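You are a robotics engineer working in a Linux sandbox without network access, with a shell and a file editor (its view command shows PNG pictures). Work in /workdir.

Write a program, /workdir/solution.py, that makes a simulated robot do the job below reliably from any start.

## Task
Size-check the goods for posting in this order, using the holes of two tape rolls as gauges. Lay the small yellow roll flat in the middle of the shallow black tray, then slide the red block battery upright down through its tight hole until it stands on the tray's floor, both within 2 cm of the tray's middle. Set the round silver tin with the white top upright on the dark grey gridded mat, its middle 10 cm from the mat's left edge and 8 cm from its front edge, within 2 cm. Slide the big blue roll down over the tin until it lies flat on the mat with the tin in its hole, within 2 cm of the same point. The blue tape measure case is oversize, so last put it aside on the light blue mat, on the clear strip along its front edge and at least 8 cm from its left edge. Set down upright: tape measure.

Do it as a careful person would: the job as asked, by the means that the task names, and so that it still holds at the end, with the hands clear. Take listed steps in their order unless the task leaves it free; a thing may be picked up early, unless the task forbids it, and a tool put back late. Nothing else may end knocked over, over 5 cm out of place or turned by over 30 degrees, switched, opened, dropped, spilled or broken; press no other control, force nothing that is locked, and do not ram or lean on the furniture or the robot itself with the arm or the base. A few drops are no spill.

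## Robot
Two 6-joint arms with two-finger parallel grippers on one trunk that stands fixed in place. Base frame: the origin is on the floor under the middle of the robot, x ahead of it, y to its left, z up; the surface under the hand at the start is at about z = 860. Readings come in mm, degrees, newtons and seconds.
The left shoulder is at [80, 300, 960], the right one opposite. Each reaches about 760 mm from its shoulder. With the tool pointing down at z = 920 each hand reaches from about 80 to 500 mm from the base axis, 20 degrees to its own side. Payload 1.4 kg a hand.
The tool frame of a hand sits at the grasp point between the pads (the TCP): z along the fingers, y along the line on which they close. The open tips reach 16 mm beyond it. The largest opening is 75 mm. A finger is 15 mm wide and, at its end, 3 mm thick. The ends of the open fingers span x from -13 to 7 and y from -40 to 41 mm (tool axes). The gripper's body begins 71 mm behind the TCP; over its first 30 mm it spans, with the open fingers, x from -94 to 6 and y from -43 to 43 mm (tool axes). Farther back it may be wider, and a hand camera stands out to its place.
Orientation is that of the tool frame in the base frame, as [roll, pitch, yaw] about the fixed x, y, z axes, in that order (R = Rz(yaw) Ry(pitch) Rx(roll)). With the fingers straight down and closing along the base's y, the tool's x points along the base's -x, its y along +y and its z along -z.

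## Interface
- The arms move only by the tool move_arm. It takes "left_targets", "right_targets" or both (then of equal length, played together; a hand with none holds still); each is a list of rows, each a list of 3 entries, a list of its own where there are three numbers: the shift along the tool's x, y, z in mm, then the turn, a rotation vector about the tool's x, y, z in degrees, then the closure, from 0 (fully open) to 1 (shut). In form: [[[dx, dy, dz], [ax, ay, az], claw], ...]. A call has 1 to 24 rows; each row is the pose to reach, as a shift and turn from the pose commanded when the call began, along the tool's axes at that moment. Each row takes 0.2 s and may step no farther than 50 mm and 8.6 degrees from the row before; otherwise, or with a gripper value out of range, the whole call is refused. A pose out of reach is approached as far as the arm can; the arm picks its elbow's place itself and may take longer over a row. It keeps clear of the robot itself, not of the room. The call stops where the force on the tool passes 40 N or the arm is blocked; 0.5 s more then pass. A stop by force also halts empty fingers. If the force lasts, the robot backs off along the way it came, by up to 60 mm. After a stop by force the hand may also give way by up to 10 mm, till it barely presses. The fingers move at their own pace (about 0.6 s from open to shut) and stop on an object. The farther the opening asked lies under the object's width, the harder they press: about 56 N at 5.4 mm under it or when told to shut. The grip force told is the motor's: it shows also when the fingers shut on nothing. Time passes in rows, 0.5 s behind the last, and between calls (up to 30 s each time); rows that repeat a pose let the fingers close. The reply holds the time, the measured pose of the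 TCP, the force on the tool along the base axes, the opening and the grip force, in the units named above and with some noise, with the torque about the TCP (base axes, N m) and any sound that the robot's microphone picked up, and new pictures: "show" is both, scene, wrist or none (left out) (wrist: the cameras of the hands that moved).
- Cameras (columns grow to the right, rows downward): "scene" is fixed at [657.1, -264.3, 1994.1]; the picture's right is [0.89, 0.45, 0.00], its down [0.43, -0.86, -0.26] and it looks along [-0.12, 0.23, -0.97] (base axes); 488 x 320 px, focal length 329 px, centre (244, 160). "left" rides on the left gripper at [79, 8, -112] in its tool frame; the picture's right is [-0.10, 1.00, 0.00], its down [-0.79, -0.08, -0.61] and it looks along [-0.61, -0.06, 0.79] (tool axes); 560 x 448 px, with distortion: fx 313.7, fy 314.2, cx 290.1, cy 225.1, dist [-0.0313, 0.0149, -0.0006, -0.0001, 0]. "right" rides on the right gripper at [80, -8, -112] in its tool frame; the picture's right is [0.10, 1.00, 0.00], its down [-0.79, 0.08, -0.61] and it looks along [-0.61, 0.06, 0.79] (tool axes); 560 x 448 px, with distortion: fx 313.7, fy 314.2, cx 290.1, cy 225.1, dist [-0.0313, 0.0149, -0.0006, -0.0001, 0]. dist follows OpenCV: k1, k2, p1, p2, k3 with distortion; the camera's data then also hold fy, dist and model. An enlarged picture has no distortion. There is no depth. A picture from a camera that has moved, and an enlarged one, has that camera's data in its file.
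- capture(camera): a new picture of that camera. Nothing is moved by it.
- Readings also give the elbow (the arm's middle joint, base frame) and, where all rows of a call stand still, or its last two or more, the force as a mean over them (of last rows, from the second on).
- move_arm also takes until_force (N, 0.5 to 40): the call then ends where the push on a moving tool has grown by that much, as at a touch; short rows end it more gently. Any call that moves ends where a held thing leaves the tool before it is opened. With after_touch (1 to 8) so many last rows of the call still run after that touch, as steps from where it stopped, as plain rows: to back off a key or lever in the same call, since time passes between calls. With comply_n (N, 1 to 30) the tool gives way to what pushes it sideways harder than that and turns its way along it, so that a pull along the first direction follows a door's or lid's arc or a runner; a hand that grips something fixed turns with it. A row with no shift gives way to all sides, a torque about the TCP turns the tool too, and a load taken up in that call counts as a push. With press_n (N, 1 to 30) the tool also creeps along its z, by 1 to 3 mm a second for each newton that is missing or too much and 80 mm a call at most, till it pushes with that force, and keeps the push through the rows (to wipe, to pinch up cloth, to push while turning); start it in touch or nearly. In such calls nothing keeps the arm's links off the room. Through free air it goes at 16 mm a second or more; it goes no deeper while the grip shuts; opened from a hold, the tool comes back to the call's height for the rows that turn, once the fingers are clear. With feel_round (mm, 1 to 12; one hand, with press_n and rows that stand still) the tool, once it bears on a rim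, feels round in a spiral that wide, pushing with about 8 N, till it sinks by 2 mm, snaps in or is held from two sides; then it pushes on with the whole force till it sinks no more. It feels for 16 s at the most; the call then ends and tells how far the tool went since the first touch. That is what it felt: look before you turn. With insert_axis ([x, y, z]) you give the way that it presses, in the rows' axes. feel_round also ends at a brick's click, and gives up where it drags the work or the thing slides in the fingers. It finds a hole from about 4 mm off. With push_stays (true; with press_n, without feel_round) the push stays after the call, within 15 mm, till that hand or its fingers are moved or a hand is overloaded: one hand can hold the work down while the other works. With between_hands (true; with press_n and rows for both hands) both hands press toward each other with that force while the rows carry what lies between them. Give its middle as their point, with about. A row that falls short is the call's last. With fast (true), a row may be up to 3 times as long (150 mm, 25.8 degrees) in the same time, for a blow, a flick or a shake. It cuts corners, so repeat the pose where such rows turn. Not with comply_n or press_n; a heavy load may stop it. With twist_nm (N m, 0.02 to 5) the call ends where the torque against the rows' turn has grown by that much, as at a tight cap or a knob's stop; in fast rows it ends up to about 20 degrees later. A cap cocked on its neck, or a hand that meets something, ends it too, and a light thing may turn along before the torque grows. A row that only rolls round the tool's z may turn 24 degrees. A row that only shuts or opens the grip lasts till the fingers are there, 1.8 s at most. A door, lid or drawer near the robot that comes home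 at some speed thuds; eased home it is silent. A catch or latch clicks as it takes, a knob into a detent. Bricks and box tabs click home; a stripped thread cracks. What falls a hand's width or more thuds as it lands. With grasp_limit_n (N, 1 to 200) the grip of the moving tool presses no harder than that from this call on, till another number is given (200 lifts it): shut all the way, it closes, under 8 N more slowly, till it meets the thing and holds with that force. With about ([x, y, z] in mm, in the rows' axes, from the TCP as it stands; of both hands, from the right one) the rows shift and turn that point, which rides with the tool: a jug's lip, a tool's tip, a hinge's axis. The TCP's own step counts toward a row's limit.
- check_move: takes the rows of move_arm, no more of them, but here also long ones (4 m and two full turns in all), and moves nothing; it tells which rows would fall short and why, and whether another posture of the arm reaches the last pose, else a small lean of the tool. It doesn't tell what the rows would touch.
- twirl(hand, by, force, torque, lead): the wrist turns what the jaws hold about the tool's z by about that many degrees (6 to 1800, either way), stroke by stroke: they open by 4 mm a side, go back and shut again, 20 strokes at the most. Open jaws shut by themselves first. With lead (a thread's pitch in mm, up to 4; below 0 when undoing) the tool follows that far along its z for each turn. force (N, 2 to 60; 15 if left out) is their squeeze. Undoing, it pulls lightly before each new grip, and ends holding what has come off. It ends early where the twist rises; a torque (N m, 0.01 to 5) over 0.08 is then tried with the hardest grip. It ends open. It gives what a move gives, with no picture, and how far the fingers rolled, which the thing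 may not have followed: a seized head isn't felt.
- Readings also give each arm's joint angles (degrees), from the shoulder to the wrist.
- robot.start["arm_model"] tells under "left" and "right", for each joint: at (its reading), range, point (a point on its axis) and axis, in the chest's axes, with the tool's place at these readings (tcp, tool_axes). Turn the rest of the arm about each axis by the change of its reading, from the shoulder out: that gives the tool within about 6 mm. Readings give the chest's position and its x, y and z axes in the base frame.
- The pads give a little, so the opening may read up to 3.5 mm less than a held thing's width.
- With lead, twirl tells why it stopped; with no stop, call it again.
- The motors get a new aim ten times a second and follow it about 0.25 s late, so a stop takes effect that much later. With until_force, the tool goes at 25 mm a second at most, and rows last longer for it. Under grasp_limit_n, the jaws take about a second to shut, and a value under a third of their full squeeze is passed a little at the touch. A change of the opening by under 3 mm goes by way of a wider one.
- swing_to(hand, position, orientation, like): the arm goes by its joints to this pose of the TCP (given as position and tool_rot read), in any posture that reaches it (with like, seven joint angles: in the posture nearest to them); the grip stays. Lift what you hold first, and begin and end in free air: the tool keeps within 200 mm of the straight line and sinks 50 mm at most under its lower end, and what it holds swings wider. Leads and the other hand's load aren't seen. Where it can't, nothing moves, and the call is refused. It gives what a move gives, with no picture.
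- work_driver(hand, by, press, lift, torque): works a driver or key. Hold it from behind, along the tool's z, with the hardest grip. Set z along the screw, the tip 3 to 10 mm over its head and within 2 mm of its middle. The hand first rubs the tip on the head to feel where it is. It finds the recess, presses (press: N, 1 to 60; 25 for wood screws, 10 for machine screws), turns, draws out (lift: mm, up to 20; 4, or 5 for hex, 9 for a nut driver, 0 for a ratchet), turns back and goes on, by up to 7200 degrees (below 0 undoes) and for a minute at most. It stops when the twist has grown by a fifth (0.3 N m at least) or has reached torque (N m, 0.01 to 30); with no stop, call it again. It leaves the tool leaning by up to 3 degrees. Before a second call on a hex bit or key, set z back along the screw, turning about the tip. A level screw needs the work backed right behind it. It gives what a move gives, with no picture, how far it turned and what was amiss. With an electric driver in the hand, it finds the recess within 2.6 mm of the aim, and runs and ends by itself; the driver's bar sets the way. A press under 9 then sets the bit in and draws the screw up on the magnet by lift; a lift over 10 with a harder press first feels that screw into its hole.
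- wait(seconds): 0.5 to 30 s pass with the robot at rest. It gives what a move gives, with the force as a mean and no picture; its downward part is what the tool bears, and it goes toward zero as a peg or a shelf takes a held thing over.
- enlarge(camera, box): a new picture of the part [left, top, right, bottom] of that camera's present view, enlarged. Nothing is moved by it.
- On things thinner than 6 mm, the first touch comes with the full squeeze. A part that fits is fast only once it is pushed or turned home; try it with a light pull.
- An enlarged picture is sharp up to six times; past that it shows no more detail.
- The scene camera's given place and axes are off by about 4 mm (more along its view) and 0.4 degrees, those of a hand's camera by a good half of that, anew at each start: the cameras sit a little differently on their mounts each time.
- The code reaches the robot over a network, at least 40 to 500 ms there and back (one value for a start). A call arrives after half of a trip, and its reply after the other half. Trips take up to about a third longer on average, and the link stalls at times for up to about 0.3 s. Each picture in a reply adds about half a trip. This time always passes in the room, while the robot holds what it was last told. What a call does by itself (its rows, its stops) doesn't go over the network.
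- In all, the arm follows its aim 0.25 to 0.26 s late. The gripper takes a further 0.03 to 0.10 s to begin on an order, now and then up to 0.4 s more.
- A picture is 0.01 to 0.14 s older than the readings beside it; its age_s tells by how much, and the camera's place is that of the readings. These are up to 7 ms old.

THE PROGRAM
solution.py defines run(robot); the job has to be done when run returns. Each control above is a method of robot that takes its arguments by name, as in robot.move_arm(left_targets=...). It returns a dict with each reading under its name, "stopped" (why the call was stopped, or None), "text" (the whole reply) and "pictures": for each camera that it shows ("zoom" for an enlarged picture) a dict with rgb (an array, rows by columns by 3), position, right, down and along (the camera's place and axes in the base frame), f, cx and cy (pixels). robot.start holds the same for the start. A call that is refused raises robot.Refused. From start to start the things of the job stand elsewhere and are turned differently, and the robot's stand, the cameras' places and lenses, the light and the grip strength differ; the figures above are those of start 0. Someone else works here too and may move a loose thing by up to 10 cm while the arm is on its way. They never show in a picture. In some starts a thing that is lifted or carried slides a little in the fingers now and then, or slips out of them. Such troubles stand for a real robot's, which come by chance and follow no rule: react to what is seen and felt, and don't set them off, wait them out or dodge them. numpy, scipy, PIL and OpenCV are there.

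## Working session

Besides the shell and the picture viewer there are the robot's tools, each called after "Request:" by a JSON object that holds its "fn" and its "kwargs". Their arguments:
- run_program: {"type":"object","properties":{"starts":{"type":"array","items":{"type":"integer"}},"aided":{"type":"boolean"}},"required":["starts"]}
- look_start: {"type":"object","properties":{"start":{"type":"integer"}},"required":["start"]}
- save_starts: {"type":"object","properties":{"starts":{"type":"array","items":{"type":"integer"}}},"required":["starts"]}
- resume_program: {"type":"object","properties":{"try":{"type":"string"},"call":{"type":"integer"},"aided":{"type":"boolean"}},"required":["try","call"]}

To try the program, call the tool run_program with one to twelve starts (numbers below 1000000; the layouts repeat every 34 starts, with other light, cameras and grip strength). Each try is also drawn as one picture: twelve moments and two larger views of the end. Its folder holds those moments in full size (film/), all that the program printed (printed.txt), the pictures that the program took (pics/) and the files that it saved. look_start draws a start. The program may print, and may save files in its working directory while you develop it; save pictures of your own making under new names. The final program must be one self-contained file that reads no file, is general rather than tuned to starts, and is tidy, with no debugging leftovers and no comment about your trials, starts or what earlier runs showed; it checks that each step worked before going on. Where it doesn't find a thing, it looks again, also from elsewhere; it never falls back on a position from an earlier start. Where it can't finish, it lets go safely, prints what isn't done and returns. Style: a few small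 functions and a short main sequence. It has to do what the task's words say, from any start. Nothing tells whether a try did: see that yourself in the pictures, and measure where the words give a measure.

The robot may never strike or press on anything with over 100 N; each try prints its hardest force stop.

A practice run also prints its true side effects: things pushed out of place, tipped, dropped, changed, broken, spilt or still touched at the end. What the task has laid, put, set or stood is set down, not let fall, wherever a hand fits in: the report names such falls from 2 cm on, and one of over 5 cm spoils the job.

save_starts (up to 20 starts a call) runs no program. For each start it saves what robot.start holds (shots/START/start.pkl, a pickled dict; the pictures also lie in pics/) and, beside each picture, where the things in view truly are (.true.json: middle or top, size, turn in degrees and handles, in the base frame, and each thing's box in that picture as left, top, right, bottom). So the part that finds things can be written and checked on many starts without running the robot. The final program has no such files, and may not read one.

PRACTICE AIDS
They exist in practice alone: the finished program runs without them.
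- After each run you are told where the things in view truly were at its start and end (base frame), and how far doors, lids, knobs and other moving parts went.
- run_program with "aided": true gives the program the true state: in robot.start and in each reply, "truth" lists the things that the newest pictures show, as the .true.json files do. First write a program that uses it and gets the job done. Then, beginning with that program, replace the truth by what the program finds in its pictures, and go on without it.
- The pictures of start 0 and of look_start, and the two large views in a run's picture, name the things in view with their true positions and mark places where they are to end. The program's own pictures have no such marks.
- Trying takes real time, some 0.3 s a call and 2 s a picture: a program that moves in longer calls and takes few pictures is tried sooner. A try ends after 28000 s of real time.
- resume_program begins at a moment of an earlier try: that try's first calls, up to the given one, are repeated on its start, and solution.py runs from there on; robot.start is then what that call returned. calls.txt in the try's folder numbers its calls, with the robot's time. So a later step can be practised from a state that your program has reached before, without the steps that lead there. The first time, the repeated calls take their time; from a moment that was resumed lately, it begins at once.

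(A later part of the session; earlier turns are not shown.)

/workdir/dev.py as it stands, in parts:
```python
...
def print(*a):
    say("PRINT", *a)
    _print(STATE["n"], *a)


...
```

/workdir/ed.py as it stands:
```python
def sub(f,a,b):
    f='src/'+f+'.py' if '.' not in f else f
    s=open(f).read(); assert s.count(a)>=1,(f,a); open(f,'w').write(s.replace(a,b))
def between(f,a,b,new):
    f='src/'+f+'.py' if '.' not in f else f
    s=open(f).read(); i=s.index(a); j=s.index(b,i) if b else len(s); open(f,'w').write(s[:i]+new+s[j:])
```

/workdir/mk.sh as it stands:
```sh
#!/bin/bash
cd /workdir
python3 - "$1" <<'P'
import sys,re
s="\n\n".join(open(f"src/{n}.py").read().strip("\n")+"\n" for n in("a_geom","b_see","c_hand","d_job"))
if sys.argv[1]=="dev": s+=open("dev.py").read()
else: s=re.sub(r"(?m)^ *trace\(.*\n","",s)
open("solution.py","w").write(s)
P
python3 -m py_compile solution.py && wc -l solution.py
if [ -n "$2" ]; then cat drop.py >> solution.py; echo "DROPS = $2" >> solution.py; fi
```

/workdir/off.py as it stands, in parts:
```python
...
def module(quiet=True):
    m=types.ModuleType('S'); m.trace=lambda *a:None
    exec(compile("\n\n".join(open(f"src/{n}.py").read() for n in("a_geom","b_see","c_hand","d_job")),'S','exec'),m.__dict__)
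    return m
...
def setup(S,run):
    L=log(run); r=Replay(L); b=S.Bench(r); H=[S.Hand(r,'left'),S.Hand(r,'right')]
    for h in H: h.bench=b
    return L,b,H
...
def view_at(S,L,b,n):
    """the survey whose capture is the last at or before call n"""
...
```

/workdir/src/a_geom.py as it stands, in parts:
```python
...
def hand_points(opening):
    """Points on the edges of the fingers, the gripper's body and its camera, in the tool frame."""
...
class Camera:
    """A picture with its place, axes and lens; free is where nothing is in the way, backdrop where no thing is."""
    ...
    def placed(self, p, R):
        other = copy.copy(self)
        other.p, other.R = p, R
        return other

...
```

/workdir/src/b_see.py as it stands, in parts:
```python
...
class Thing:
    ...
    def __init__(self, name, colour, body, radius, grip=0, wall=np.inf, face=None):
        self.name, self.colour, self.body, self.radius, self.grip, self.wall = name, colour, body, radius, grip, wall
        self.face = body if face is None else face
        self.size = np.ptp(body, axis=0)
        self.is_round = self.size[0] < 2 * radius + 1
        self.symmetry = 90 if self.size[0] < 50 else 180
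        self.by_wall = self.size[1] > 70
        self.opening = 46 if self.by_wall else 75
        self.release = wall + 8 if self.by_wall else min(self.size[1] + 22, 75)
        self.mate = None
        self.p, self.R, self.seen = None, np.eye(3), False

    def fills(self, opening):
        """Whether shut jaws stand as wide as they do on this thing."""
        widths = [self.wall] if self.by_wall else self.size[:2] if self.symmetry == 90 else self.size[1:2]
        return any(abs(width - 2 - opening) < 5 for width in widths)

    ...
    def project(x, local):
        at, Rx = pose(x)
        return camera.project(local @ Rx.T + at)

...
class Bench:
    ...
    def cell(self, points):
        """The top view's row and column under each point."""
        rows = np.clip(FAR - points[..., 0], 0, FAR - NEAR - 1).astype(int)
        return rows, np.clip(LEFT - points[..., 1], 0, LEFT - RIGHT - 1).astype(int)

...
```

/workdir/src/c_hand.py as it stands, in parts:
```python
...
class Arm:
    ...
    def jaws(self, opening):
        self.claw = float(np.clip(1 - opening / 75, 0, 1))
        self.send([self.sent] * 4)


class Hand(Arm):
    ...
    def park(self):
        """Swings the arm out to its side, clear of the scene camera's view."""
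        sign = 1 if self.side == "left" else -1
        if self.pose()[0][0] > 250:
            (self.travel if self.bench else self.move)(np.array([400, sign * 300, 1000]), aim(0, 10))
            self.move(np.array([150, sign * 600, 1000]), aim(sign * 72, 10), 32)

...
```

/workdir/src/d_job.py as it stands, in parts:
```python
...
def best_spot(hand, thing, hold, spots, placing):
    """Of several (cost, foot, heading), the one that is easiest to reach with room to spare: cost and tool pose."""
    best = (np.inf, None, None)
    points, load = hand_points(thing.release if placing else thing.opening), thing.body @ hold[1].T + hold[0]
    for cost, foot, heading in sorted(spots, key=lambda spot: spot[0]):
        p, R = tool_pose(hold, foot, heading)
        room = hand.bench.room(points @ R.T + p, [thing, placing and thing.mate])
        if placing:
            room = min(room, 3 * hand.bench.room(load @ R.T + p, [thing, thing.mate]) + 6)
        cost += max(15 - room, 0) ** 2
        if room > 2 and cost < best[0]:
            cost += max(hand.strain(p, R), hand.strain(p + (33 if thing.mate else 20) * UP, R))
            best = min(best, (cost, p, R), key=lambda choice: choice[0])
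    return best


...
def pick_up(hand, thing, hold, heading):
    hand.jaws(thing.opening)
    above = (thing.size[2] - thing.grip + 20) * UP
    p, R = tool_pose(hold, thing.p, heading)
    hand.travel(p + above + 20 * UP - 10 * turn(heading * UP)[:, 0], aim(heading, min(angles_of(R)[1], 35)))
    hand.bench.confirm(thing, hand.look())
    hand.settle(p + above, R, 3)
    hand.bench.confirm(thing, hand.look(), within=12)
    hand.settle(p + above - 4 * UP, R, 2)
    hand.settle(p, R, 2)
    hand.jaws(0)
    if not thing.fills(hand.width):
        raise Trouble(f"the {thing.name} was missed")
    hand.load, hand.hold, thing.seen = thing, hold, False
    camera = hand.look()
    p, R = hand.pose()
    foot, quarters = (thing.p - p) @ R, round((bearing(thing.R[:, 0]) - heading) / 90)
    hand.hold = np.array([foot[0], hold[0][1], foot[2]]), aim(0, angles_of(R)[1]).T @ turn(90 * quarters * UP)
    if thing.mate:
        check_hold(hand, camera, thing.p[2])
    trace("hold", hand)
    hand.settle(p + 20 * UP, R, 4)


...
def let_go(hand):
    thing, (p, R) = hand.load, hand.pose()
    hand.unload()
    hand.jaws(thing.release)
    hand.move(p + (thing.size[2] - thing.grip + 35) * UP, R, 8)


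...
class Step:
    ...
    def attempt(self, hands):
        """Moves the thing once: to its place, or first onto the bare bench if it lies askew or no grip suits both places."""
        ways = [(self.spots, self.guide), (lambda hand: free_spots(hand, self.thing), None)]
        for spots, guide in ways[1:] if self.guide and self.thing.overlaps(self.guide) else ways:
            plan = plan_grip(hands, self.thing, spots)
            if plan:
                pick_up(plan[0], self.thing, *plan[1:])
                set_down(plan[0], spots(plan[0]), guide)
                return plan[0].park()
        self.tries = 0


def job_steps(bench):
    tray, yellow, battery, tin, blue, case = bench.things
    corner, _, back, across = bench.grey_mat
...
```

Request:
{"fn": "run_program", "kwargs": {"starts": [26,27]}}

```text
start 26: the program ran to its end; ended at 340 s after 199 calls; force stops 0; side effects: none; picture: runs/019_start26/film.png
truly, at the start (base frame, mm): insulating tape middle [503.0, -104.0, 869.0], turned 123.0 degrees; antistatic tray top [480.0, 40.0, 863.0], turned -90.0 degrees; block battery middle [532.0, -258.0, 884.0], turned 85.0 degrees; alcohol pad tin middle [460.0, 358.0, 871.0], turned -145.0 degrees; gridded bench mat middle [794.0, 113.0, 861.0], turned -90.0 degrees; masking tape middle [470.0, 232.0, 872.0], turned -70.0 degrees; tape measure middle [455.0, -212.0, 893.0], turned 58.0 degrees; blue mat front top [627.0, 25.0, 864.0], turned -90.0 degrees; fine screwdriver middle [571.0, -326.0, 865.0], turned 92.0 degrees; fine screwdriver middle [588.0, -330.0, 865.0], turned 90.0 degrees; fine screwdriver middle [605.0, -334.0, 865.0], turned 88.0 degrees; solder reel middle [642.0, -355.0, 873.0], turned -90.0 degrees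; antistatic tray middle [480.0, 40.0, 871.0], turned -90.0 degrees; supply lead plug middle [638.0, 450.0, 863.0], turned -90.0 degrees; green test board middle [685.0, -285.0, 865.0], turned -86.0 degrees; four-port controller board middle [676.0, 126.0, 882.0], turned -90.0 degrees
truly, at the end (base frame, mm): insulating tape middle [485.0, 44.0, 873.0], turned 91.0 degrees; block battery middle [486.0, 45.0, 888.0], turned 130.0 degrees; alcohol pad tin middle [650.0, 312.0, 873.0], turned -152.0 degrees; gridded bench mat middle [794.0, 113.0, 861.0], turned -90.0 degrees; masking tape middle [648.0, 315.0, 874.0], turned -45.0 degrees; tape measure middle [635.0, -76.0, 898.0], turned 66.0 degrees; blue mat front top [627.0, 25.0, 864.0], turned -90.0 degrees
truly, parts that move: disc hub turns from 0 (shut) to 360 (open) degrees: -0 at the start, -0 to -0 on the way, -0 at the end; fan push switch slides from 0 (shut) to 3 (open) mm: -0 at the start, -0 to -0 on the way, -0 at the end; reset lever turns from 0 (shut) to 22 (open) degrees: -0 at the start, -0 to -0 on the way, -0 at the end; fan rotor turns from 0 (shut) to 360 (open) degrees: 0 at the start, 0 to 0 on the way, 0 at the end
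all things are in place

start 27: the program ran to its end; ended at 421 s after 225 calls; force stops 0; side effects: none; picture: runs/019_start27/film.png
truly, at the start (base frame, mm): insulating tape middle [489.0, -117.0, 869.0], turned 16.0 degrees; antistatic tray top [480.0, 40.0, 863.0], turned -90.0 degrees; block battery middle [374.0, -169.0, 884.0], turned -52.0 degrees; alcohol pad tin middle [484.0, 395.0, 871.0], turned 38.0 degrees; gridded bench mat middle [794.0, 113.0, 861.0], turned -90.0 degrees; masking tape middle [465.0, 245.0, 872.0], turned -142.0 degrees; tape measure middle [489.0, -296.0, 893.0], turned 0.0 degrees; blue mat front top [627.0, 25.0, 864.0], turned -90.0 degrees; fine screwdriver middle [571.0, -326.0, 865.0], turned 92.0 degrees; fine screwdriver middle [588.0, -330.0, 865.0], turned 90.0 degrees; fine screwdriver middle [605.0, -334.0, 865.0], turned 88.0 degrees; solder reel middle [642.0, -355.0, 873.0], turned -90.0 degrees; green test board middle [685.0, -285.0, 865.0], turned -86.0 degrees; antistatic tray middle [480.0, 40.0, 871.0], turned -90.0 degrees; iron cord middle [697.0, -474.0, 867.0]; scrap dish middle [600.0, -600.0, 871.0], turned -90.0 degrees
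truly, at the end (base frame, mm): insulating tape middle [484.0, 42.0, 873.0], turned 17.0 degrees; antistatic tray top [480.0, 40.0, 863.0], turned -90.0 degrees; block battery middle [485.0, 43.0, 888.0], turned -52.0 degrees; alcohol pad tin middle [649.0, 315.0, 873.0], turned 26.0 degrees; gridded bench mat middle [794.0, 113.0, 861.0], turned -90.0 degrees; masking tape middle [647.0, 310.0, 874.0], turned -144.0 degrees; tape measure middle [630.0, -75.0, 897.0], turned 73.0 degrees; blue mat front top [627.0, 25.0, 864.0], turned -90.0 degrees; cleaning cloth middle [418.0, 818.0, 861.0], its own corners [[332.0, 893.0, 861.0], [343.0, 736.0, 861.0], [500.0, 745.0, 861.0], [489.0, 902.0, 861.0]], 100% lying open
truly, parts that move: disc hub turns from 0 (shut) to 360 (open) degrees: -0 at the start, -0 to -0 on the way, 0 at the end; reset lever turns from 0 (shut) to 22 (open) degrees: -0 at the start, -0 to -0 on the way, -0 at the end; fan push switch slides from 0 (shut) to 3 (open) mm: -0 at the start, -0 to -0 on the way, -0 at the end; fan rotor turns from 0 (shut) to 360 (open) degrees: 0 at the start, 0 to 0 on the way, 0 at the end
the blue roll does not seem to be where it was
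all things are in place
```

View /workdir/runs/019_start27/film.png

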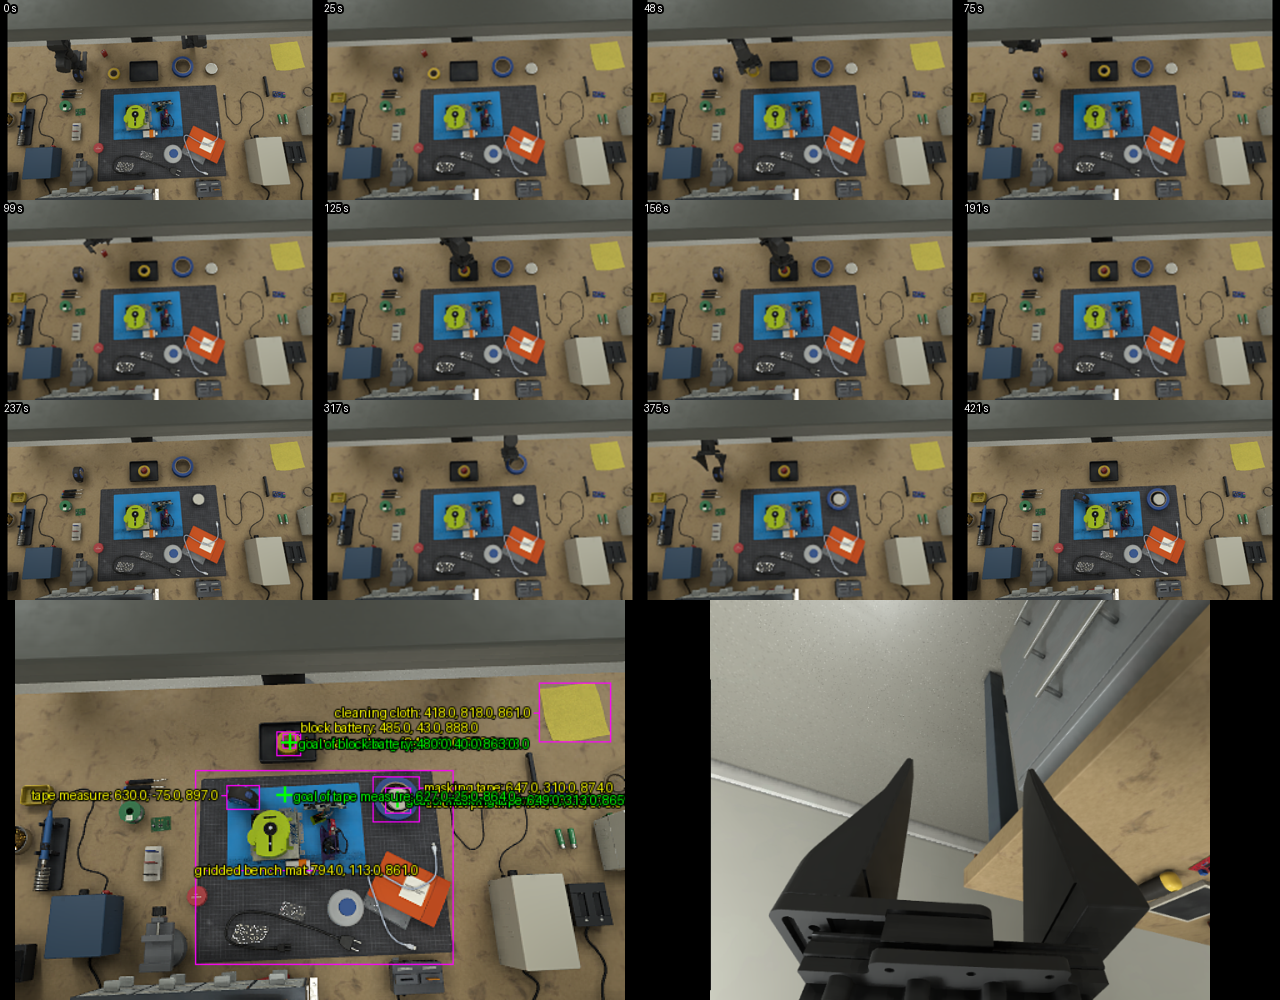

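```bash
cd /workdir; cp solution.py final_v1.py; grep -n "plan\|PRINT\|find yellow" runs/018_start34/trace.txt | head -30 | cut -c1-200; ls runs/019_start27 runs/019_start27/film
```

```text
6:  13 find yellow roll 1.00 [ 555.2 -150.3  860. ] 0 map-true [-7.8 -0.3  0. ] yaw -162.0 tilt 0
12:  13 plan yellow roll [(5.0, 'r', 30, 17), (7.0, 'r', 35, 17), (12.0, 'r', 40, 17)]
16:  17 find yellow roll 0.98 [ 555.  -150.4  860. ] 0 map-true [-8.  -0.4  0. ] yaw -162.0 tilt 0
21:  20 find yellow roll 0.99 [ 555.  -150.4  860. ] 0 map-true [-8.  -0.4  0. ] yaw -162.0 tilt 0
32:  27 PRINT DROP yellow roll at 61 height 39
34:  30 PRINT dropped
38:  43 find yellow roll 0.97 [541.8 -40.1 863. ] 17 map-true [-7.2 -0.1 -1. ] yaw -165.0 tilt 0
39:  43 plan yellow roll []
40:  43 plan yellow roll []
41:  52 plan battery [(8.0, 'r', 35, 0), (12.0, 'r', 40, 0), (18.0, 'r', 45, 0)]
64:  65 find yellow roll 0.83 [542.2 -40.7 863. ] 17 map-true [-6.8 -0.7 -1. ] yaw -165.0 tilt 0
69:  66 find yellow roll 0.87 [542.4 -40.8 863. ] 17 map-true [-6.6 -0.8 -1. ] yaw -165.0 tilt 0
83:  88 find yellow roll 0.99 [542.8 -39.  863. ] 17 map-true [-7.2  0.  -1. ] yaw -166.0 tilt 0
84:  88 plan tin [(18.0, 'l', 50, 6), (24.0, 'l', 45, 6), (26.0, 'l', 55, 6)]
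120: 124 plan blue roll [(23.0, 'l', 50, -16), (24.0, 'l', 50, -16), (26.0, 'l', 55, -16)]
141: 138 PRINT DROP blue roll at 38 height 38
143: 141 PRINT dropped
149: 154 plan blue roll [(39.0, 'l', 45, -21), (43.0, 'l', 50, -6), (50.0, 'l', 55, -6)]
154: 158 PRINT the blue roll does not seem to be where it was
159: 172 plan blue roll [(40.0, 'l', 45, -21), (43.0, 'l', 50, -6), (51.0, 'l', 55, -6)]
203: 216 plan blue roll [(23.0, 'l', 50, -7), (24.0, 'l', 50, -7), (25.0, 'l', 55, -7)]
213: 222 PRINT the blue roll does not seem to be where it was
217: 236 plan blue roll [(22.0, 'l', 50, -7), (24.0, 'l', 50, -7), (25.0, 'l', 55, -7)]
266: 281 plan tape measure [(134.0, 'r', 60, -70), (184.0, 'r', 55, -70), (307.0, 'r', 50, -70)]
285: 294 PRINT DROP tape measure at 91 height 16
287: 297 PRINT dropped
303: 320 plan tape measure [(128.0, 'r', 60, -10), (170.0, 'r', 55, -10), (292.0, 'r', 50, -10)]
336: 355 PRINT not in place: yellow roll
runs/019_start27:
calls.txt
film
film.png
pics
printed.txt
solution.py

runs/019_start27/film:
00_0s.png
01_25s.png
02_48s.png
03_75s.png
04_99s.png
05_125s.png
06_156s.png
07_191s.png
08_237s.png
09_317s.png
10_375s.png
11_421s.png
```

```bash
cd /workdir; cat drop.py; cat > t30.py <<'E'
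import pickle,glob,sys,numpy as np
np.set_printoptions(suppress=True,precision=0,linewidth=200)
rows=[]
for d in sys.argv[1:]:
    try: L=pickle.load(open(d+'/log.pkl','rb'))
    except Exception: continue
    T={}
    for e in L:
        if e[0]!='look':
            for t in e[3].get('truth') or []:
                T[t['name']]=t
    try:
        c=lambda n:np.array((T[n].get('centre') or T[n].get('top') or T[n].get('middle'))[:2])
        strip=[k for k in T if 'blue mat front' in k][0]
        g=c('gridded bench mat')+[-145,200]
        r=np.concatenate([c('insulating tape')-c('antistatic tray'),c('block battery')-c('antistatic tray'),c('alcohol pad tin')-g,c('masking tape')-g,c('tape measure')-c(strip)])
        print(d[5:].ljust(14),r,T['tape measure']['yaw'],T['tape measure']['tilt']); rows.append(r)
    except Exception as e: print(d,repr(e))
print('median',np.median(rows,0)); print('mad',1.48*np.median(np.abs(rows-np.median(rows,0)),0))
E
python3 t30.py runs/012* runs/013* runs/017*
```

```text
# ---- dev only: lets things go on the way, to practise the recovery
_travel, _rnd, _dropped = Hand.travel, np.random.default_rng(), set()


def _dropping(self, p, R):
    name = self.load and self.load.name
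    if name in DROPS and name not in _dropped:
        _dropped.add(name)
        d, follow = _rnd.uniform(*DROPS[name]), self.follow

        def cut(poses):
            near = [i for i, q in enumerate(poses) if apart(q[0], p) < d]
            if len(poses) < 4 or not near:
                return follow(poses)
            follow(poses[:max(near[0], 1)])
            del self.follow
            at = self.pose()
            print("DROP", name, "at %.0f" % apart(at[0], p), "height %.0f" % ((at[0] + at[1] @ self.hold[0])[2] - 860))
            self.jaws(self.width + 9)
            self.follow(poses[max(near[0], 1):][:1])
            self.jaws(0)
            raise Trouble("dropped")
        self.follow = cut
    try:
        return _travel(self, p, R)
    finally:
        self.__dict__.pop("follow", None)


Hand.travel = _dropping
012_start11    [   5.    6.    6.    7.    1.   -1.    2.    6.    5. -101.] -133.0 1
012_start14    [   1.    1.    2.    0.    0.    0.    3.    4.    4. -101.] -113.0 1
012_start22    [   3.    3.    5.    4.   -1.    0.    1.    4.    6. -100.] -114.0 1
012_start5     [  4.   2.   6.   3.  -1.  -2.  -1.  -5.   0. -97.] -110.0 1
012_start6     [  2.   2.   3.   2.  -1.   0.  -2.   5.   6. -96.] 71.0 1
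012_start7     [   4.    5.    6.    7.    7.   -2.    5.   -6.    8. -101.] 66.0 1
012_start8     [  -2.   -1.   -4.    0.    1.   -5.   -1.   -1.    4. -106.] 67.0 1
012_start9     [   8.    7.    9.    9.    7.   -3.   11.    3. -260. -272.] -134.0 90
013_start12    [   1.    3.    2.    3.   -1.   -4.   -2.    0.    7. -101.] 66.0 1
013_start15    [  -2.    1.   -1.    3.   -1.   -2.   -4.    3.  -71. -239.] 30.0 3
013_start16    [  0.   2.   2.   3.  -2.   0.  -1.   6.  -1. -97.] 71.0 1
013_start17    [   3.    2.    3.    2.    2.   -2.    1.    1.    3. -103.] 66.0 1
013_start18    [  -1.    1.    0.    2.    3.   -1.    0.    4.    3. -104.] 67.0 1
013_start19    [  -2.   -2.    0.    0.  -20.   -5.  -23.   -8. -172. -372.] 168.0 1
013_start20    [   3.    2.    4.    3.  -45.  -15.  -44.  -18. -156. -277.] -129.0 90
013_start21    [   2.    1.    2.    2.  -37.  -11.  -37.  -14. -176. -272.] -179.0 1
013_start23    [  -2.    1.   -1.    1.    2.   -3.    0.   -7.    3. -103.] 66.0 1
013_start24    [  2.   1.   4.   3.   2.  -2.  -1.   3.   6. -95.] 70.0 1
013_start25    [  -4.    1.   -2.    3.    1.   -3.    2.   -8.    4. -103.] -130.0 1
013_start9     [   4.    4.    5.    5.    1.   -4.    0.    0.    6. -101.] -128.0 1
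017_start12    [  4.   4.   5.   5.  -2.  -3.  -2.   1.   6. -99.] 67.0 1
017_start15    [   0.    3.    1.    5.   -1.   -2.   -3.    3.    8. -103.] 66.0 1
017_start20    [  5.   3.   6.   4.  -1.  -3.   0.   2.   4. -96.] -108.0 1
017_start21    [   2.    0.    2.    0.    1.   -3.   -2.   -6.    4. -100.] -130.0 1
017_start40    [  1.   1.   2.   2.   0.  -1.  -2.   5.   2. -96.] 71.0 1
017_start53    [  2.  -4.   3.  -1.   0.  -6.   0.  -2.   4. -94.] -107.0 1
median [   2.    2.    2.    3.    0.   -2.   -1.    1.    4. -101.]
mad [3. 1. 4. 1. 1. 2. 1. 4. 3. 5.]
```

```bash
cd /workdir; cat > t31.py <<'E'
from off import *
import cv2
S=module(); ims=[]
for run in sys.argv[1:]:
    L,b,H=setup(S,run); v,T=view_at(S,L,b,9999)
    right=b.blue_mat[1]; r,c=b.cell(right)
    im=np.clip(v.rgb,0,255).astype(np.uint8)[max(r-130,0):r+40,c-260:c+50,::-1]
    ims.append(cv2.resize(im,(620,340)))
    print(run,b.blue_mat[0],right)
cv2.imwrite('v/a.png',np.vstack([np.hstack(ims[i:i+2]) for i in range(0,len(ims),2)]))
E
python3 t31.py 012_start11 012_start6 013_start17 013_start25
```

```text
012_start11 [650.9 225.6 864. ] [ 654.8 -117.   864. ]
012_start6 [600.5 170.4 864. ] [ 606.4 -170.2  864. ]
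013_start17 [600.7 123.1 864. ] [ 606.5 -215.7  864. ]
013_start25 [641.3 127.  864. ] [ 649.2 -213.6  864. ]
```

View /workdir/v/a.png

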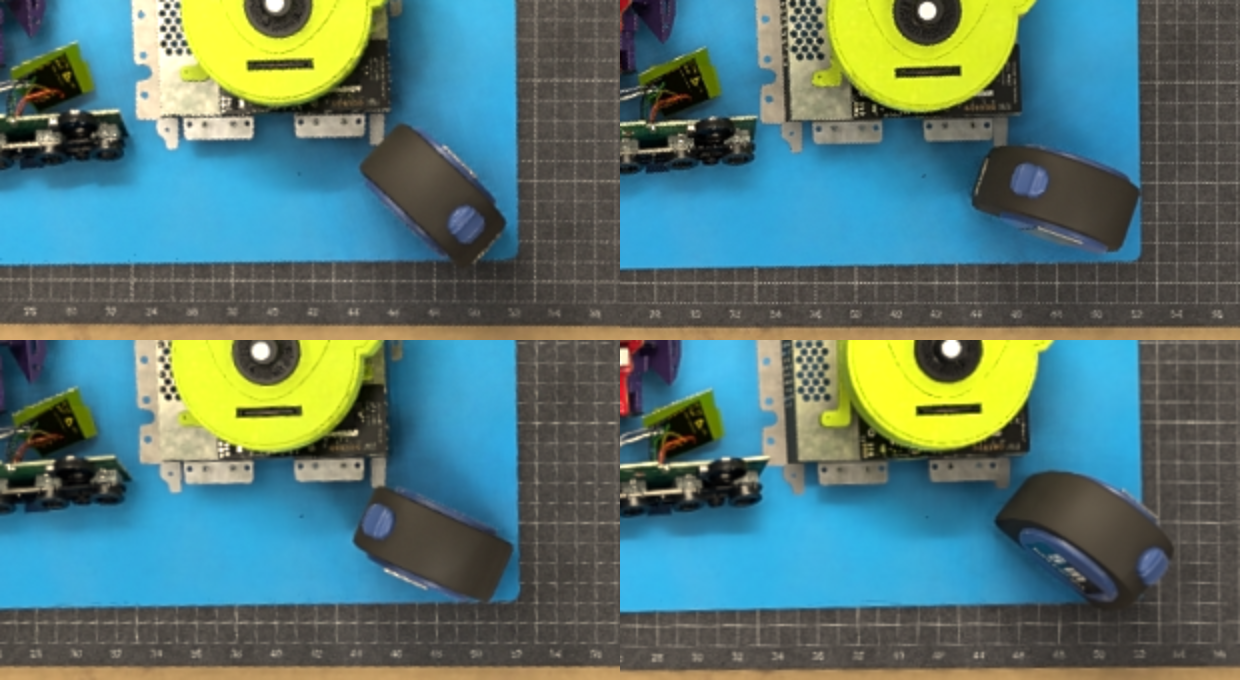

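```bash
cd /workdir; cp -r src src_v4; python3 - <<'E'
from ed import *
sub('b_see','''        self.by_wall = self.size[1] > 70
        self.opening = 46 if self.by_wall else 75
        self.release = wall + 8 if self.by_wall else min(self.size[1] + 22, 75)
        self.mate = None
        self.p, self.R, self.seen = None, np.eye(3), False
''','''        self.by_wall, self.mate = self.size[1] > 70, None
        self.p, self.R, self.seen = None, np.eye(3), False

    def opening(self, placing):
        """How wide the jaws open to take the thing or to let it go."""
        if placing:
            return 26 if self.by_wall else min(self.size[1] + 22, 75)
        return 46 if self.by_wall else 75
''')
sub('b_see','''        widths = [self.wall] if self.by_wall else''','''        widths = [17.5] if self.by_wall else''')
sub('d_job','hand_points(thing.release if placing else thing.opening)','hand_points(thing.opening(placing))')
sub('d_job','hand.jaws(thing.opening)','hand.jaws(thing.opening(placing=False))')
sub('d_job','hand.jaws(thing.release)','hand.jaws(thing.opening(placing=True))')
sub('d_job','''                return plan[0].park()
        self.tries = 0
''','''                return plan[0].park()
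        if self.thing.wall == np.inf or self.thing.by_wall:
            self.tries = 0
        else:
            self.thing.by_wall = True
''')
sub('d_job','''"""Moves the thing once: to its place, or first onto the bare bench if it lies askew or no grip suits both places."""''',
'''"""Moves the thing once: to its place, or first onto the bare bench if it lies askew or no grip suits both places.

        A roll with no room for the jaws round it is taken by its wall next time.
        """''')
E
grep -n "release\|\.opening" src/*.py dev.py drop.py | cut -c1-150
./mk.sh dev '{"yellow roll": (45, 65), "battery": (30, 150)}'
```

```text
src/d_job.py:20:    points, load = hand_points(thing.opening(placing)), thing.body @ hold[1].T + hold[0]
src/d_job.py:66:    hand.jaws(thing.opening(placing=False))
src/d_job.py:108:    hand.jaws(thing.opening(placing=True))
1218 solution.py
```

Request:
{"fn": "run_program", "kwargs": {"starts": [34,35,37,38], "aided": true}}

```text
start 34: the program ran to its end; ended at 472 s after 294 calls; force stops 0; side effects: none; picture: runs/020_start34/film.png
truly, at the start (base frame, mm): insulating tape middle [563.0, -150.0, 869.0], turned -162.0 degrees; antistatic tray top [530.0, -10.0, 863.0], turned -90.0 degrees; block battery middle [458.0, -341.0, 884.0], turned 90.0 degrees; alcohol pad tin middle [548.0, 353.0, 871.0], turned 97.0 degrees; gridded bench mat middle [844.0, 63.0, 861.0], turned -90.0 degrees; masking tape middle [532.0, 167.0, 872.0], turned 135.0 degrees; tape measure middle [546.0, -395.0, 893.0], turned -71.0 degrees; blue mat front top [677.0, -25.0, 864.0], turned -90.0 degrees; fine screwdriver middle [621.0, -376.0, 865.0], turned 92.0 degrees; fine screwdriver middle [638.0, -380.0, 865.0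], turned 90.0 degrees; fine screwdriver middle [655.0, -384.0, 865.0], turned 88.0 degrees; antistatic tray middle [530.0, -10.0, 871.0], turned -90.0 degrees; solder reel middle [692.0, -405.0, 873.0], turned -90.0 degrees; green test board middle [735.0, -335.0, 865.0], turned -86.0 degrees; four-port controller board middle [726.0, 76.0, 882.0], turned -90.0 degrees; antistatic brush middle [640.0, 620.0, 868.0], turned 0.0 degrees
truly, at the end (base frame, mm): insulating tape middle [535.0, -10.0, 873.0], turned -179.0 degrees; antistatic tray top [530.0, -10.0, 863.0], turned -90.0 degrees; block battery middle [536.0, -11.0, 888.0], turned 147.0 degrees; alcohol pad tin middle [703.0, 256.0, 873.0], turned 86.0 degrees; gridded bench mat middle [844.0, 63.0, 861.0], turned -90.0 degrees; masking tape middle [703.0, 261.0, 874.0], turned 145.0 degrees; tape measure middle [680.0, -123.0, 897.0], turned 51.0 degrees; blue mat front top [677.0, -25.0, 864.0], turned -90.0 degrees; cleaning cloth middle [468.0, 768.0, 861.0], its own corners [[382.0, 843.0, 861.0], [393.0, 686.0, 861.0], [550.0, 695.0, 861.0], [539.0, 852.0, 861.0]], 100% lying open
truly, parts that move: disc hub turns from 0 (shut) to 360 (open) degrees: -0 at the start, -0 to -0 on the way, -0 at the end; fan push switch slides from 0 (shut) to 3 (open) mm: -0 at the start, -0 to -0 on the way, -0 at the end; fan rotor turns from 0 (shut) to 360 (open) degrees: 0 at the start, 0 to 0 on the way, 0 at the end; reset lever turns from 0 (shut) to 22 (open) degrees: -0 at the start, -0 to -0 on the way, -0 at the end
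28 DROP yellow roll at 74 height 37
31 dropped
103 DROP battery at 106 height 33
106 dropped
128 the battery does not seem to be where it was
294 all things are in place
calls 294 clock 469.6 cpu 106

start 35: the program ran to its end; ended at 847 s after 520 calls; force stops 0; side effects: block battery tipped; picture: runs/020_start35/film.png
truly, at the start (base frame, mm): insulating tape middle [485.0, -176.0, 869.0], turned 5.0 degrees; antistatic tray top [480.0, -10.0, 863.0], turned -90.0 degrees; block battery middle [550.0, -227.0, 884.0], turned 6.0 degrees; alcohol pad tin middle [526.0, 312.0, 871.0], turned -110.0 degrees; gridded bench mat middle [794.0, 63.0, 861.0], turned -90.0 degrees; masking tape middle [476.0, 164.0, 872.0], turned -74.0 degrees; tape measure middle [448.0, -351.0, 893.0], turned 115.0 degrees; blue mat front top [627.0, -25.0, 864.0], turned -90.0 degrees; supply lead plug middle [638.0, 400.0, 863.0], turned -90.0 degrees; fine screwdriver middle [571.0, -376.0, 865.0], turned 92.0 degrees; fine screwdriver middle [588.0, -380.0, 865.0], turned 90.0 degrees; fine screwdriver middle [605.0, -384.0, 865.0], turned 88.0 degrees; antistatic tray middle [480.0, -10.0, 871.0], turned -90.0 degrees; reset lever middle [670.0, 129.0, 894.0], turned to -0.0 degrees (shut 0.0, open 22.0); four-port controller board middle [676.0, 76.0, 882.0], turned -90.0 degrees; solder reel middle [642.0, -405.0, 873.0], turned -90.0 degrees
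truly, at the end (base frame, mm): insulating tape middle [482.0, -5.0, 873.0], turned 86.0 degrees; antistatic tray top [481.0, -10.0, 863.0], turned -90.0 degrees; block battery middle [517.0, -123.0, 873.0], turned -158.0 degrees; alcohol pad tin middle [648.0, 264.0, 873.0], turned -115.0 degrees; gridded bench mat middle [794.0, 63.0, 861.0], turned -90.0 degrees; masking tape middle [646.0, 259.0, 874.0], turned -79.0 degrees; tape measure middle [624.0, -128.0, 897.0], turned -113.0 degrees; blue mat front top [627.0, -25.0, 864.0], turned -90.0 degrees
truly, parts that move: reset lever turns from 0 (shut) to 22 (open) degrees: -0 at the start, -0 to -0 on the way, -0 at the end; disc hub turns from 0 (shut) to 360 (open) degrees: -0 at the start, -0 to -0 on the way, -0 at the end; fan push switch slides from 0 (shut) to 3 (open) mm: -0 at the start, -0 to -0 on the way, -0 at the end; fan rotor turns from 0 (shut) to 360 (open) degrees: 0 at the start, 0 to 0 on the way, 0 at the end
28 DROP yellow roll at 60 height 36
31 dropped
113 DROP battery at 72 height 36
116 dropped
136 the battery does not seem to be where it was
155 the battery does not seem to be where it was
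264 the battery does not go down
293 the battery does not seem to be where it was
318 the battery does not seem to be where it was
345 the battery was missed
372 the battery was missed
391 the battery does not seem to be where it was
520 not in place: battery
calls 520 clock 842.1 cpu 135

start 37: the program ran to its end; ended at 675 s after 433 calls; force stops 0; side effects: block battery tipped; picture: runs/020_start37/film.png
truly, at the start (base frame, mm): insulating tape middle [477.0, -185.0, 869.0], turned 169.0 degrees; antistatic tray top [480.0, -60.0, 863.0], turned -90.0 degrees; block battery middle [547.0, -257.0, 884.0], turned -108.0 degrees; alcohol pad tin middle [512.0, 290.0, 871.0], turned 0.0 degrees; gridded bench mat middle [794.0, 13.0, 861.0], turned -90.0 degrees; masking tape middle [473.0, 139.0, 872.0], turned 4.0 degrees; tape measure middle [485.0, -457.0, 893.0], turned 47.0 degrees; blue mat front top [627.0, -75.0, 864.0], turned -90.0 degrees; fine screwdriver middle [571.0, -426.0, 865.0], turned 92.0 degrees; fine screwdriver middle [588.0, -430.0, 865.0], turned 90.0 degrees; supply lead plug middle [638.0, 350.0, 863.0], turned -90.0 degrees; antistatic tray middle [480.0, -60.0, 871.0], turned -90.0 degrees; fine screwdriver middle [605.0, -434.0, 865.0], turned 88.0 degrees; solder reel middle [642.0, -455.0, 873.0], turned -90.0 degrees; green test board middle [685.0, -385.0, 865.0], turned -86.0 degrees; antistatic brush middle [590.0, 570.0, 868.0], turned 0.0 degrees
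truly, at the end (base frame, mm): insulating tape middle [476.0, -61.0, 873.0], turned -174.0 degrees; antistatic tray top [480.0, -60.0, 863.0], turned -90.0 degrees; block battery middle [504.0, -100.0, 873.0], turned -28.0 degrees; alcohol pad tin middle [648.0, 214.0, 873.0], turned -8.0 degrees; gridded bench mat middle [794.0, 13.0, 861.0], turned -90.0 degrees; masking tape middle [646.0, 210.0, 874.0], turned 20.0 degrees; tape measure middle [630.0, -180.0, 897.0], turned 61.0 degrees; blue mat front top [627.0, -75.0, 864.0], turned -90.0 degrees; cleaning cloth middle [418.0, 718.0, 861.0], its own corners [[332.0, 793.0, 861.0], [343.0, 636.0, 861.0], [500.0, 645.0, 861.0], [489.0, 802.0, 861.0]], 100% lying open
truly, parts that move: disc hub turns from 0 (shut) to 360 (open) degrees: -0 at the start, -0 to -0 on the way, 0 at the end; fan rotor turns from 0 (shut) to 360 (open) degrees: 0 at the start, 0 to 0 on the way, 0 at the end; fan push switch slides from 0 (shut) to 3 (open) mm: -0 at the start, -0 to -0 on the way, -0 at the end; reset lever turns from 0 (shut) to 22 (open) degrees: -0 at the start, -0 to -0 on the way, -0 at the end
28 DROP yellow roll at 46 height 37
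31 dropped
107 DROP battery at 59 height 35
110 dropped
128 the battery does not seem to be where it was
152 the battery was missed
170 the battery does not seem to be where it was
195 the battery was missed
218 the battery was missed
241 the battery was missed
266 the battery was missed
290 the battery was missed
341 the blue roll does not seem to be where it was
433 not in place: battery
calls 433 clock 672.8 cpu 147

start 38: the program ran to its end; ended at 1354 s after 958 calls; force stops 0; side effects: block battery tipped; picture: runs/020_start38/film.png
truly, at the start (base frame, mm): insulating tape middle [485.0, -222.0, 869.0], turned -106.0 degrees; antistatic tray top [480.0, -60.0, 863.0], turned -90.0 degrees; block battery middle [551.0, -206.0, 884.0], turned 16.0 degrees; alcohol pad tin middle [480.0, 287.0, 871.0], turned -70.0 degrees; gridded bench mat middle [794.0, 13.0, 861.0], turned -90.0 degrees; masking tape middle [478.0, 139.0, 872.0], turned 97.0 degrees; tape measure middle [455.0, -442.0, 893.0], turned -70.0 degrees; blue mat front top [627.0, -75.0, 864.0], turned -90.0 degrees; fine screwdriver middle [571.0, -426.0, 865.0], turned 92.0 degrees; fine screwdriver middle [588.0, -430.0, 865.0], turned 90.0 degrees; supply lead plug middle [638.0, 350.0, 863.0], turned -90.0 degrees; antistatic tray middle [480.0, -60.0, 871.0], turned -90.0 degrees; fine screwdriver middle [605.0, -434.0, 865.0], turned 88.0 degrees; solder reel middle [642.0, -455.0, 873.0], turned -90.0 degrees; green test board middle [685.0, -385.0, 865.0], turned -86.0 degrees; card loader board middle [690.0, -113.0, 882.0], turned -88.0 degrees
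truly, at the end (base frame, mm): insulating tape middle [483.0, -58.0, 873.0], turned -161.0 degrees; antistatic tray top [482.0, -59.0, 863.0], turned -90.0 degrees; block battery middle [547.0, -204.0, 873.0], turned -170.0 degrees; alcohol pad tin middle [649.0, 213.0, 873.0], turned -87.0 degrees; gridded bench mat middle [794.0, 13.0, 861.0], turned -90.0 degrees; masking tape middle [649.0, 210.0, 874.0], turned 98.0 degrees; tape measure middle [632.0, -172.0, 897.0], turned 71.0 degrees; blue mat front top [627.0, -75.0, 864.0], turned -90.0 degrees
truly, parts that move: disc hub turns from 0 (shut) to 360 (open) degrees: -0 at the start, -0 to -0 on the way, -0 at the end; reset lever turns from 0 (shut) to 22 (open) degrees: -0 at the start, -0 to -0 on the way, -0 at the end; fan push switch slides from 0 (shut) to 3 (open) mm: -0 at the start, -0 to -0 on the way, -0 at the end; bench supply power switch turns from -12 (shut) to 12 (open) degrees: -12 at the start, -12 to -12 on the way, -12 at the end; voltage dial turns from 0 (shut) to 240 (open) degrees: 0 at the start, 0 to 0 on the way, 0 at the end; fan rotor turns from 0 (shut) to 360 (open) degrees: 0 at the start, 0 to 0 on the way, 0 at the end
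29 DROP yellow roll at 60 height 37
32 dropped
142 DROP battery at 136 height 30
145 dropped
170 the battery was missed
273 the battery does not go down
392 the battery does not go down
508 the battery does not go down
624 the battery does not go down
662 the battery was missed
690 the battery does not seem to be where it was
797 the battery does not go down
825 the tin does not seem to be where it was
958 not in place: battery
calls 958 clock 1351.3 cpu 243
```

```bash
cd /workdir; for r in 35 37 38; do grep "plan yellow\|find battery\|hold" runs/020_start$r/trace.txt | head -16 | cut -c1-140; echo; done; cat sheet.py
```

```text
  14 find battery 0.93 [ 546.4 -221.   860. ] 8 map-true [-3.6  6.   0. ] yaw 6.0 tilt 0
  14 plan yellow roll [(3.0, 'r', 25, 17), (5.0, 'r', 30, 17), (9.0, 'r', 35, 17)]
  25 hold [ 3.7  0.  19.7] up [-24.   0. -52.] width 59.6
  45 plan yellow roll [(374.0, 'r', 40, -58), (390.0, 'r', 45, -58), (414.0, 'r', 50, -58)]
  70 hold [11.9  0.  23.9] up [-36.7   0.  -44. ] width 60.9
 104 find battery 0.86 [ 547.2 -220.4  860. ] 7 map-true [-2.8  6.6  0. ] yaw 6.0 tilt 0
 106 find battery 0.87 [ 547.  -220.4  860. ] 6 map-true [-3.   6.6  0. ] yaw 6.0 tilt 0
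 110 hold [ 9.1  0.3 38.1] up [-23.8  -0.  -52.1] width 16.8
 130 find battery 0.89 [501.1 -38.7 863. ] 27 map-true [-4.9  6.3 -1. ] yaw 177.0 tilt 90
 134 find battery 0.65 [493.8 -41.8 863. ] 22 map-true [-12.2   3.2  -1. ] yaw 177.0 tilt 90
 136 find battery 0.62 [487.9 -45.1 863. ] 24 map-true [-18.1  -0.1  -1. ] yaw 177.0 tilt 90
 155 find battery 0.63 [493.8 -41.9 863. ] 22 map-true [-12.2   3.1  -1. ] yaw 177.0 tilt 90
 174 find battery 0.65 [493.5 -42.2 863. ] 22 map-true [-12.5   2.8  -1. ] yaw 177.0 tilt 90
 176 find battery 0.60 [488.1 -45.  863. ] 23 map-true [-17.9  -0.   -1. ] yaw 177.0 tilt 90
 183 hold [18.1  1.  37.4] up [-23.9   0.  -52.1] width 16.3
 289 find battery 0.87 [ 507.2 -115.4  860. ] 19 map-true [-3.8  6.6  0. ] yaw -159.0 tilt 90

  14 find battery 0.91 [ 540.5 -254.2  860. ] 72 map-true [-6.5  2.8  0. ] yaw -108.0 tilt 0
  14 plan yellow roll [(11.0, 'r', 25, 61), (11.0, 'r', 30, 61), (11.0, 'r', 20, 76)]
  25 hold [ 6.2  0.  20.2] up [-24.2   0.  -52. ] width 59.2
  45 plan yellow roll [(200.0, 'l', 50, -58), (208.0, 'l', 55, -58)]
  57 hold [10.2  0.  16.7] up [-43.6   0.  -37.2] width 60.9
  94 find battery 0.82 [ 540.9 -254.3  860. ] 72 map-true [-6.1  2.7  0. ] yaw -108.0 tilt 0
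  97 find battery 0.83 [ 540.8 -254.3  860. ] 72 map-true [-6.2  2.7  0. ] yaw -108.0 tilt 0
 104 hold [14.8  0.2 39.7] up [-24.3  -0.  -51.9] width 25.5
 124 find battery 0.61 [ 512.7 -109.6  863. ] 85 map-true [-3.3 -8.6 -1. ] yaw -4.0 tilt 90
 128 find battery 0.39 [ 509.9 -100.2  863. ] 13 map-true [-6.1  0.8 -1. ] yaw -4.0 tilt 90
 147 find battery 0.37 [ 510.  -100.8  863. ] 12 map-true [-6.   0.2 -1. ] yaw -4.0 tilt 90
 149 find battery 0.35 [510.4 -94.5 863. ] 10 map-true [-5.6  6.5 -1. ] yaw -4.0 tilt 90
 166 find battery 0.73 [ 490.2 -110.8  863. ] 150 map-true [-13.8 -10.8  -1. ] yaw -28.0 tilt 90
 170 find battery 0.34 [ 491.5 -106.2  863. ] 60 map-true [-12.5  -6.2  -1. ] yaw -28.0 tilt 90
 189 find battery 0.35 [ 493.1 -112.1  863. ] -29 map-true [-10.9 -12.1  -1. ] yaw -28.0 tilt 90
 191 find battery 0.37 [ 491.5 -106.1  863. ] 59 map-true [-12.5  -6.1  -1. ] yaw -28.0 tilt 90

  14 find battery 0.97 [ 556.  -209.3  860. ] 18 map-true [ 5.  -3.3  0. ] yaw 16.0 tilt 0
  18 plan yellow roll [(1.0, 'r', 20, 10), (3.0, 'r', 25, 10), (4.0, 'r', 30, 10)]
  26 hold [ 3.1  0.  20.6] up [-19.1   0.  -54. ] width 60.7
  46 plan yellow roll [(152.0, 'r', 15, 70), (153.0, 'r', 20, -260), (155.0, 'r', 10, 70)]
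  56 hold [ 3.4  0.  21. ] up [-14.8   0.  -55.4] width 60.8
  82 plan yellow roll [(2.0, 'r', 20, 18), (4.0, 'r', 30, 18), (4.0, 'r', 25, 18)]
  90 hold [ 2.4  0.  19.5] up [-18.9   0.  -54.1] width 60.7
 133 find battery 0.81 [ 557.1 -208.6  860. ] 17 map-true [ 6.1 -2.6  0. ] yaw 16.0 tilt 0
 135 find battery 0.79 [ 557.1 -208.6  860. ] 17 map-true [ 6.1 -2.6  0. ] yaw 16.0 tilt 0
 139 hold [13.7  0.4 39.9] up [-24.2  -0.  -51.9] width 16.8
 159 find battery 0.50 [ 575.5 -171.5  862. ] 20 map-true [-1.5 -2.5  0. ] yaw 23.0 tilt 90
 163 find battery 0.58 [ 573.2 -175.7  862. ] 21 map-true [-3.8 -6.7  0. ] yaw 23.0 tilt 90
 167 find battery 0.56 [ 573.3 -176.   862. ] 20 map-true [-3.7 -7.   0. ] yaw 23.0 tilt 90
 184 find battery 0.50 [ 575.3 -171.1  862. ] 20 map-true [-1.7 -2.1  0. ] yaw 10.0 tilt 90
 188 find battery 0.65 [ 574.2 -173.9  860. ] 26 map-true [-2.8 -4.9 -2. ] yaw 10.0 tilt 90
 190 find battery 0.58 [ 572.9 -174.9  862. ] 23 map-true [-4.1 -5.9  0. ] yaw 10.0 tilt 90

import sys,glob,cv2,numpy as np
run=sys.argv[1]; lo,hi=int(sys.argv[2]),int(sys.argv[3]); n=int(sys.argv[4]) if len(sys.argv)>4 else 4
F=[f for f in sorted(glob.glob(f'runs/{run}*/d*.jpg')) if lo<=int(f.split('/')[-1][1:4])<=hi]
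w=1400//n; h=w*4//5
V=[cv2.resize(cv2.imread(f),(w,h),interpolation=cv2.INTER_AREA) for f in F][:n*5]
V+=[V[0]*0]*(-len(V)%n)
cv2.imwrite('v/a.png',np.vstack([np.hstack(V[i:i+n]) for i in range(0,len(V),n)]))
```

```bash
cd /workdir; cat > t32.py <<'E'
from off import *
import cv2
S=module(); ims=[]
def crop(rgb,u,h):
    u=np.round(u).astype(int); im=np.pad(np.clip(rgb,0,255).astype(np.uint8),((h,h),(h,h),(0,0)))[u[1]:u[1]+2*h,u[0]:u[0]+2*h,::-1]
    return cv2.resize(im,(270,270),interpolation=cv2.INTER_CUBIC)
for run,sc,ws in (('020_start35',(130,289),(134,136,293)),('020_start37',(124,166),(128,170,191)),('020_start38',(159,184),(163,167,190))):
    L,b,H=setup(S,run); row=[]
    for n in sc:
        v,T=view_at(S,L,b,n); t=T['block battery']; row.append(crop(v.rgb,v.project(np.array(t['centre'],float)),50))
    for n in ws:
        e=[e for e in L if e[0]=='look' and e[1]==n][0][2]; r=[e for e in L if e[0]=='move_arm' and e[1]==n][0][3]
        c=S.Camera(r['pictures'][e['side']]).placed(*e['cam']); t=e['truth']['block battery']
        row.append(crop(c.rgb,c.project(np.array(t['centre'],float)),80))
    ims.append(np.hstack(row))
print(t)
cv2.imwrite('v/a.png',np.vstack(ims))
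E
python3 t32.py
```

```text
{'name': 'block battery', 'centre': [577.0, -169.0, 875.0], 'size': [26.0, 18.0, 48.0], 'yaw': 10.0, 'tilt': 90, 'foot_top_z': [862.0, 888.0]}
```

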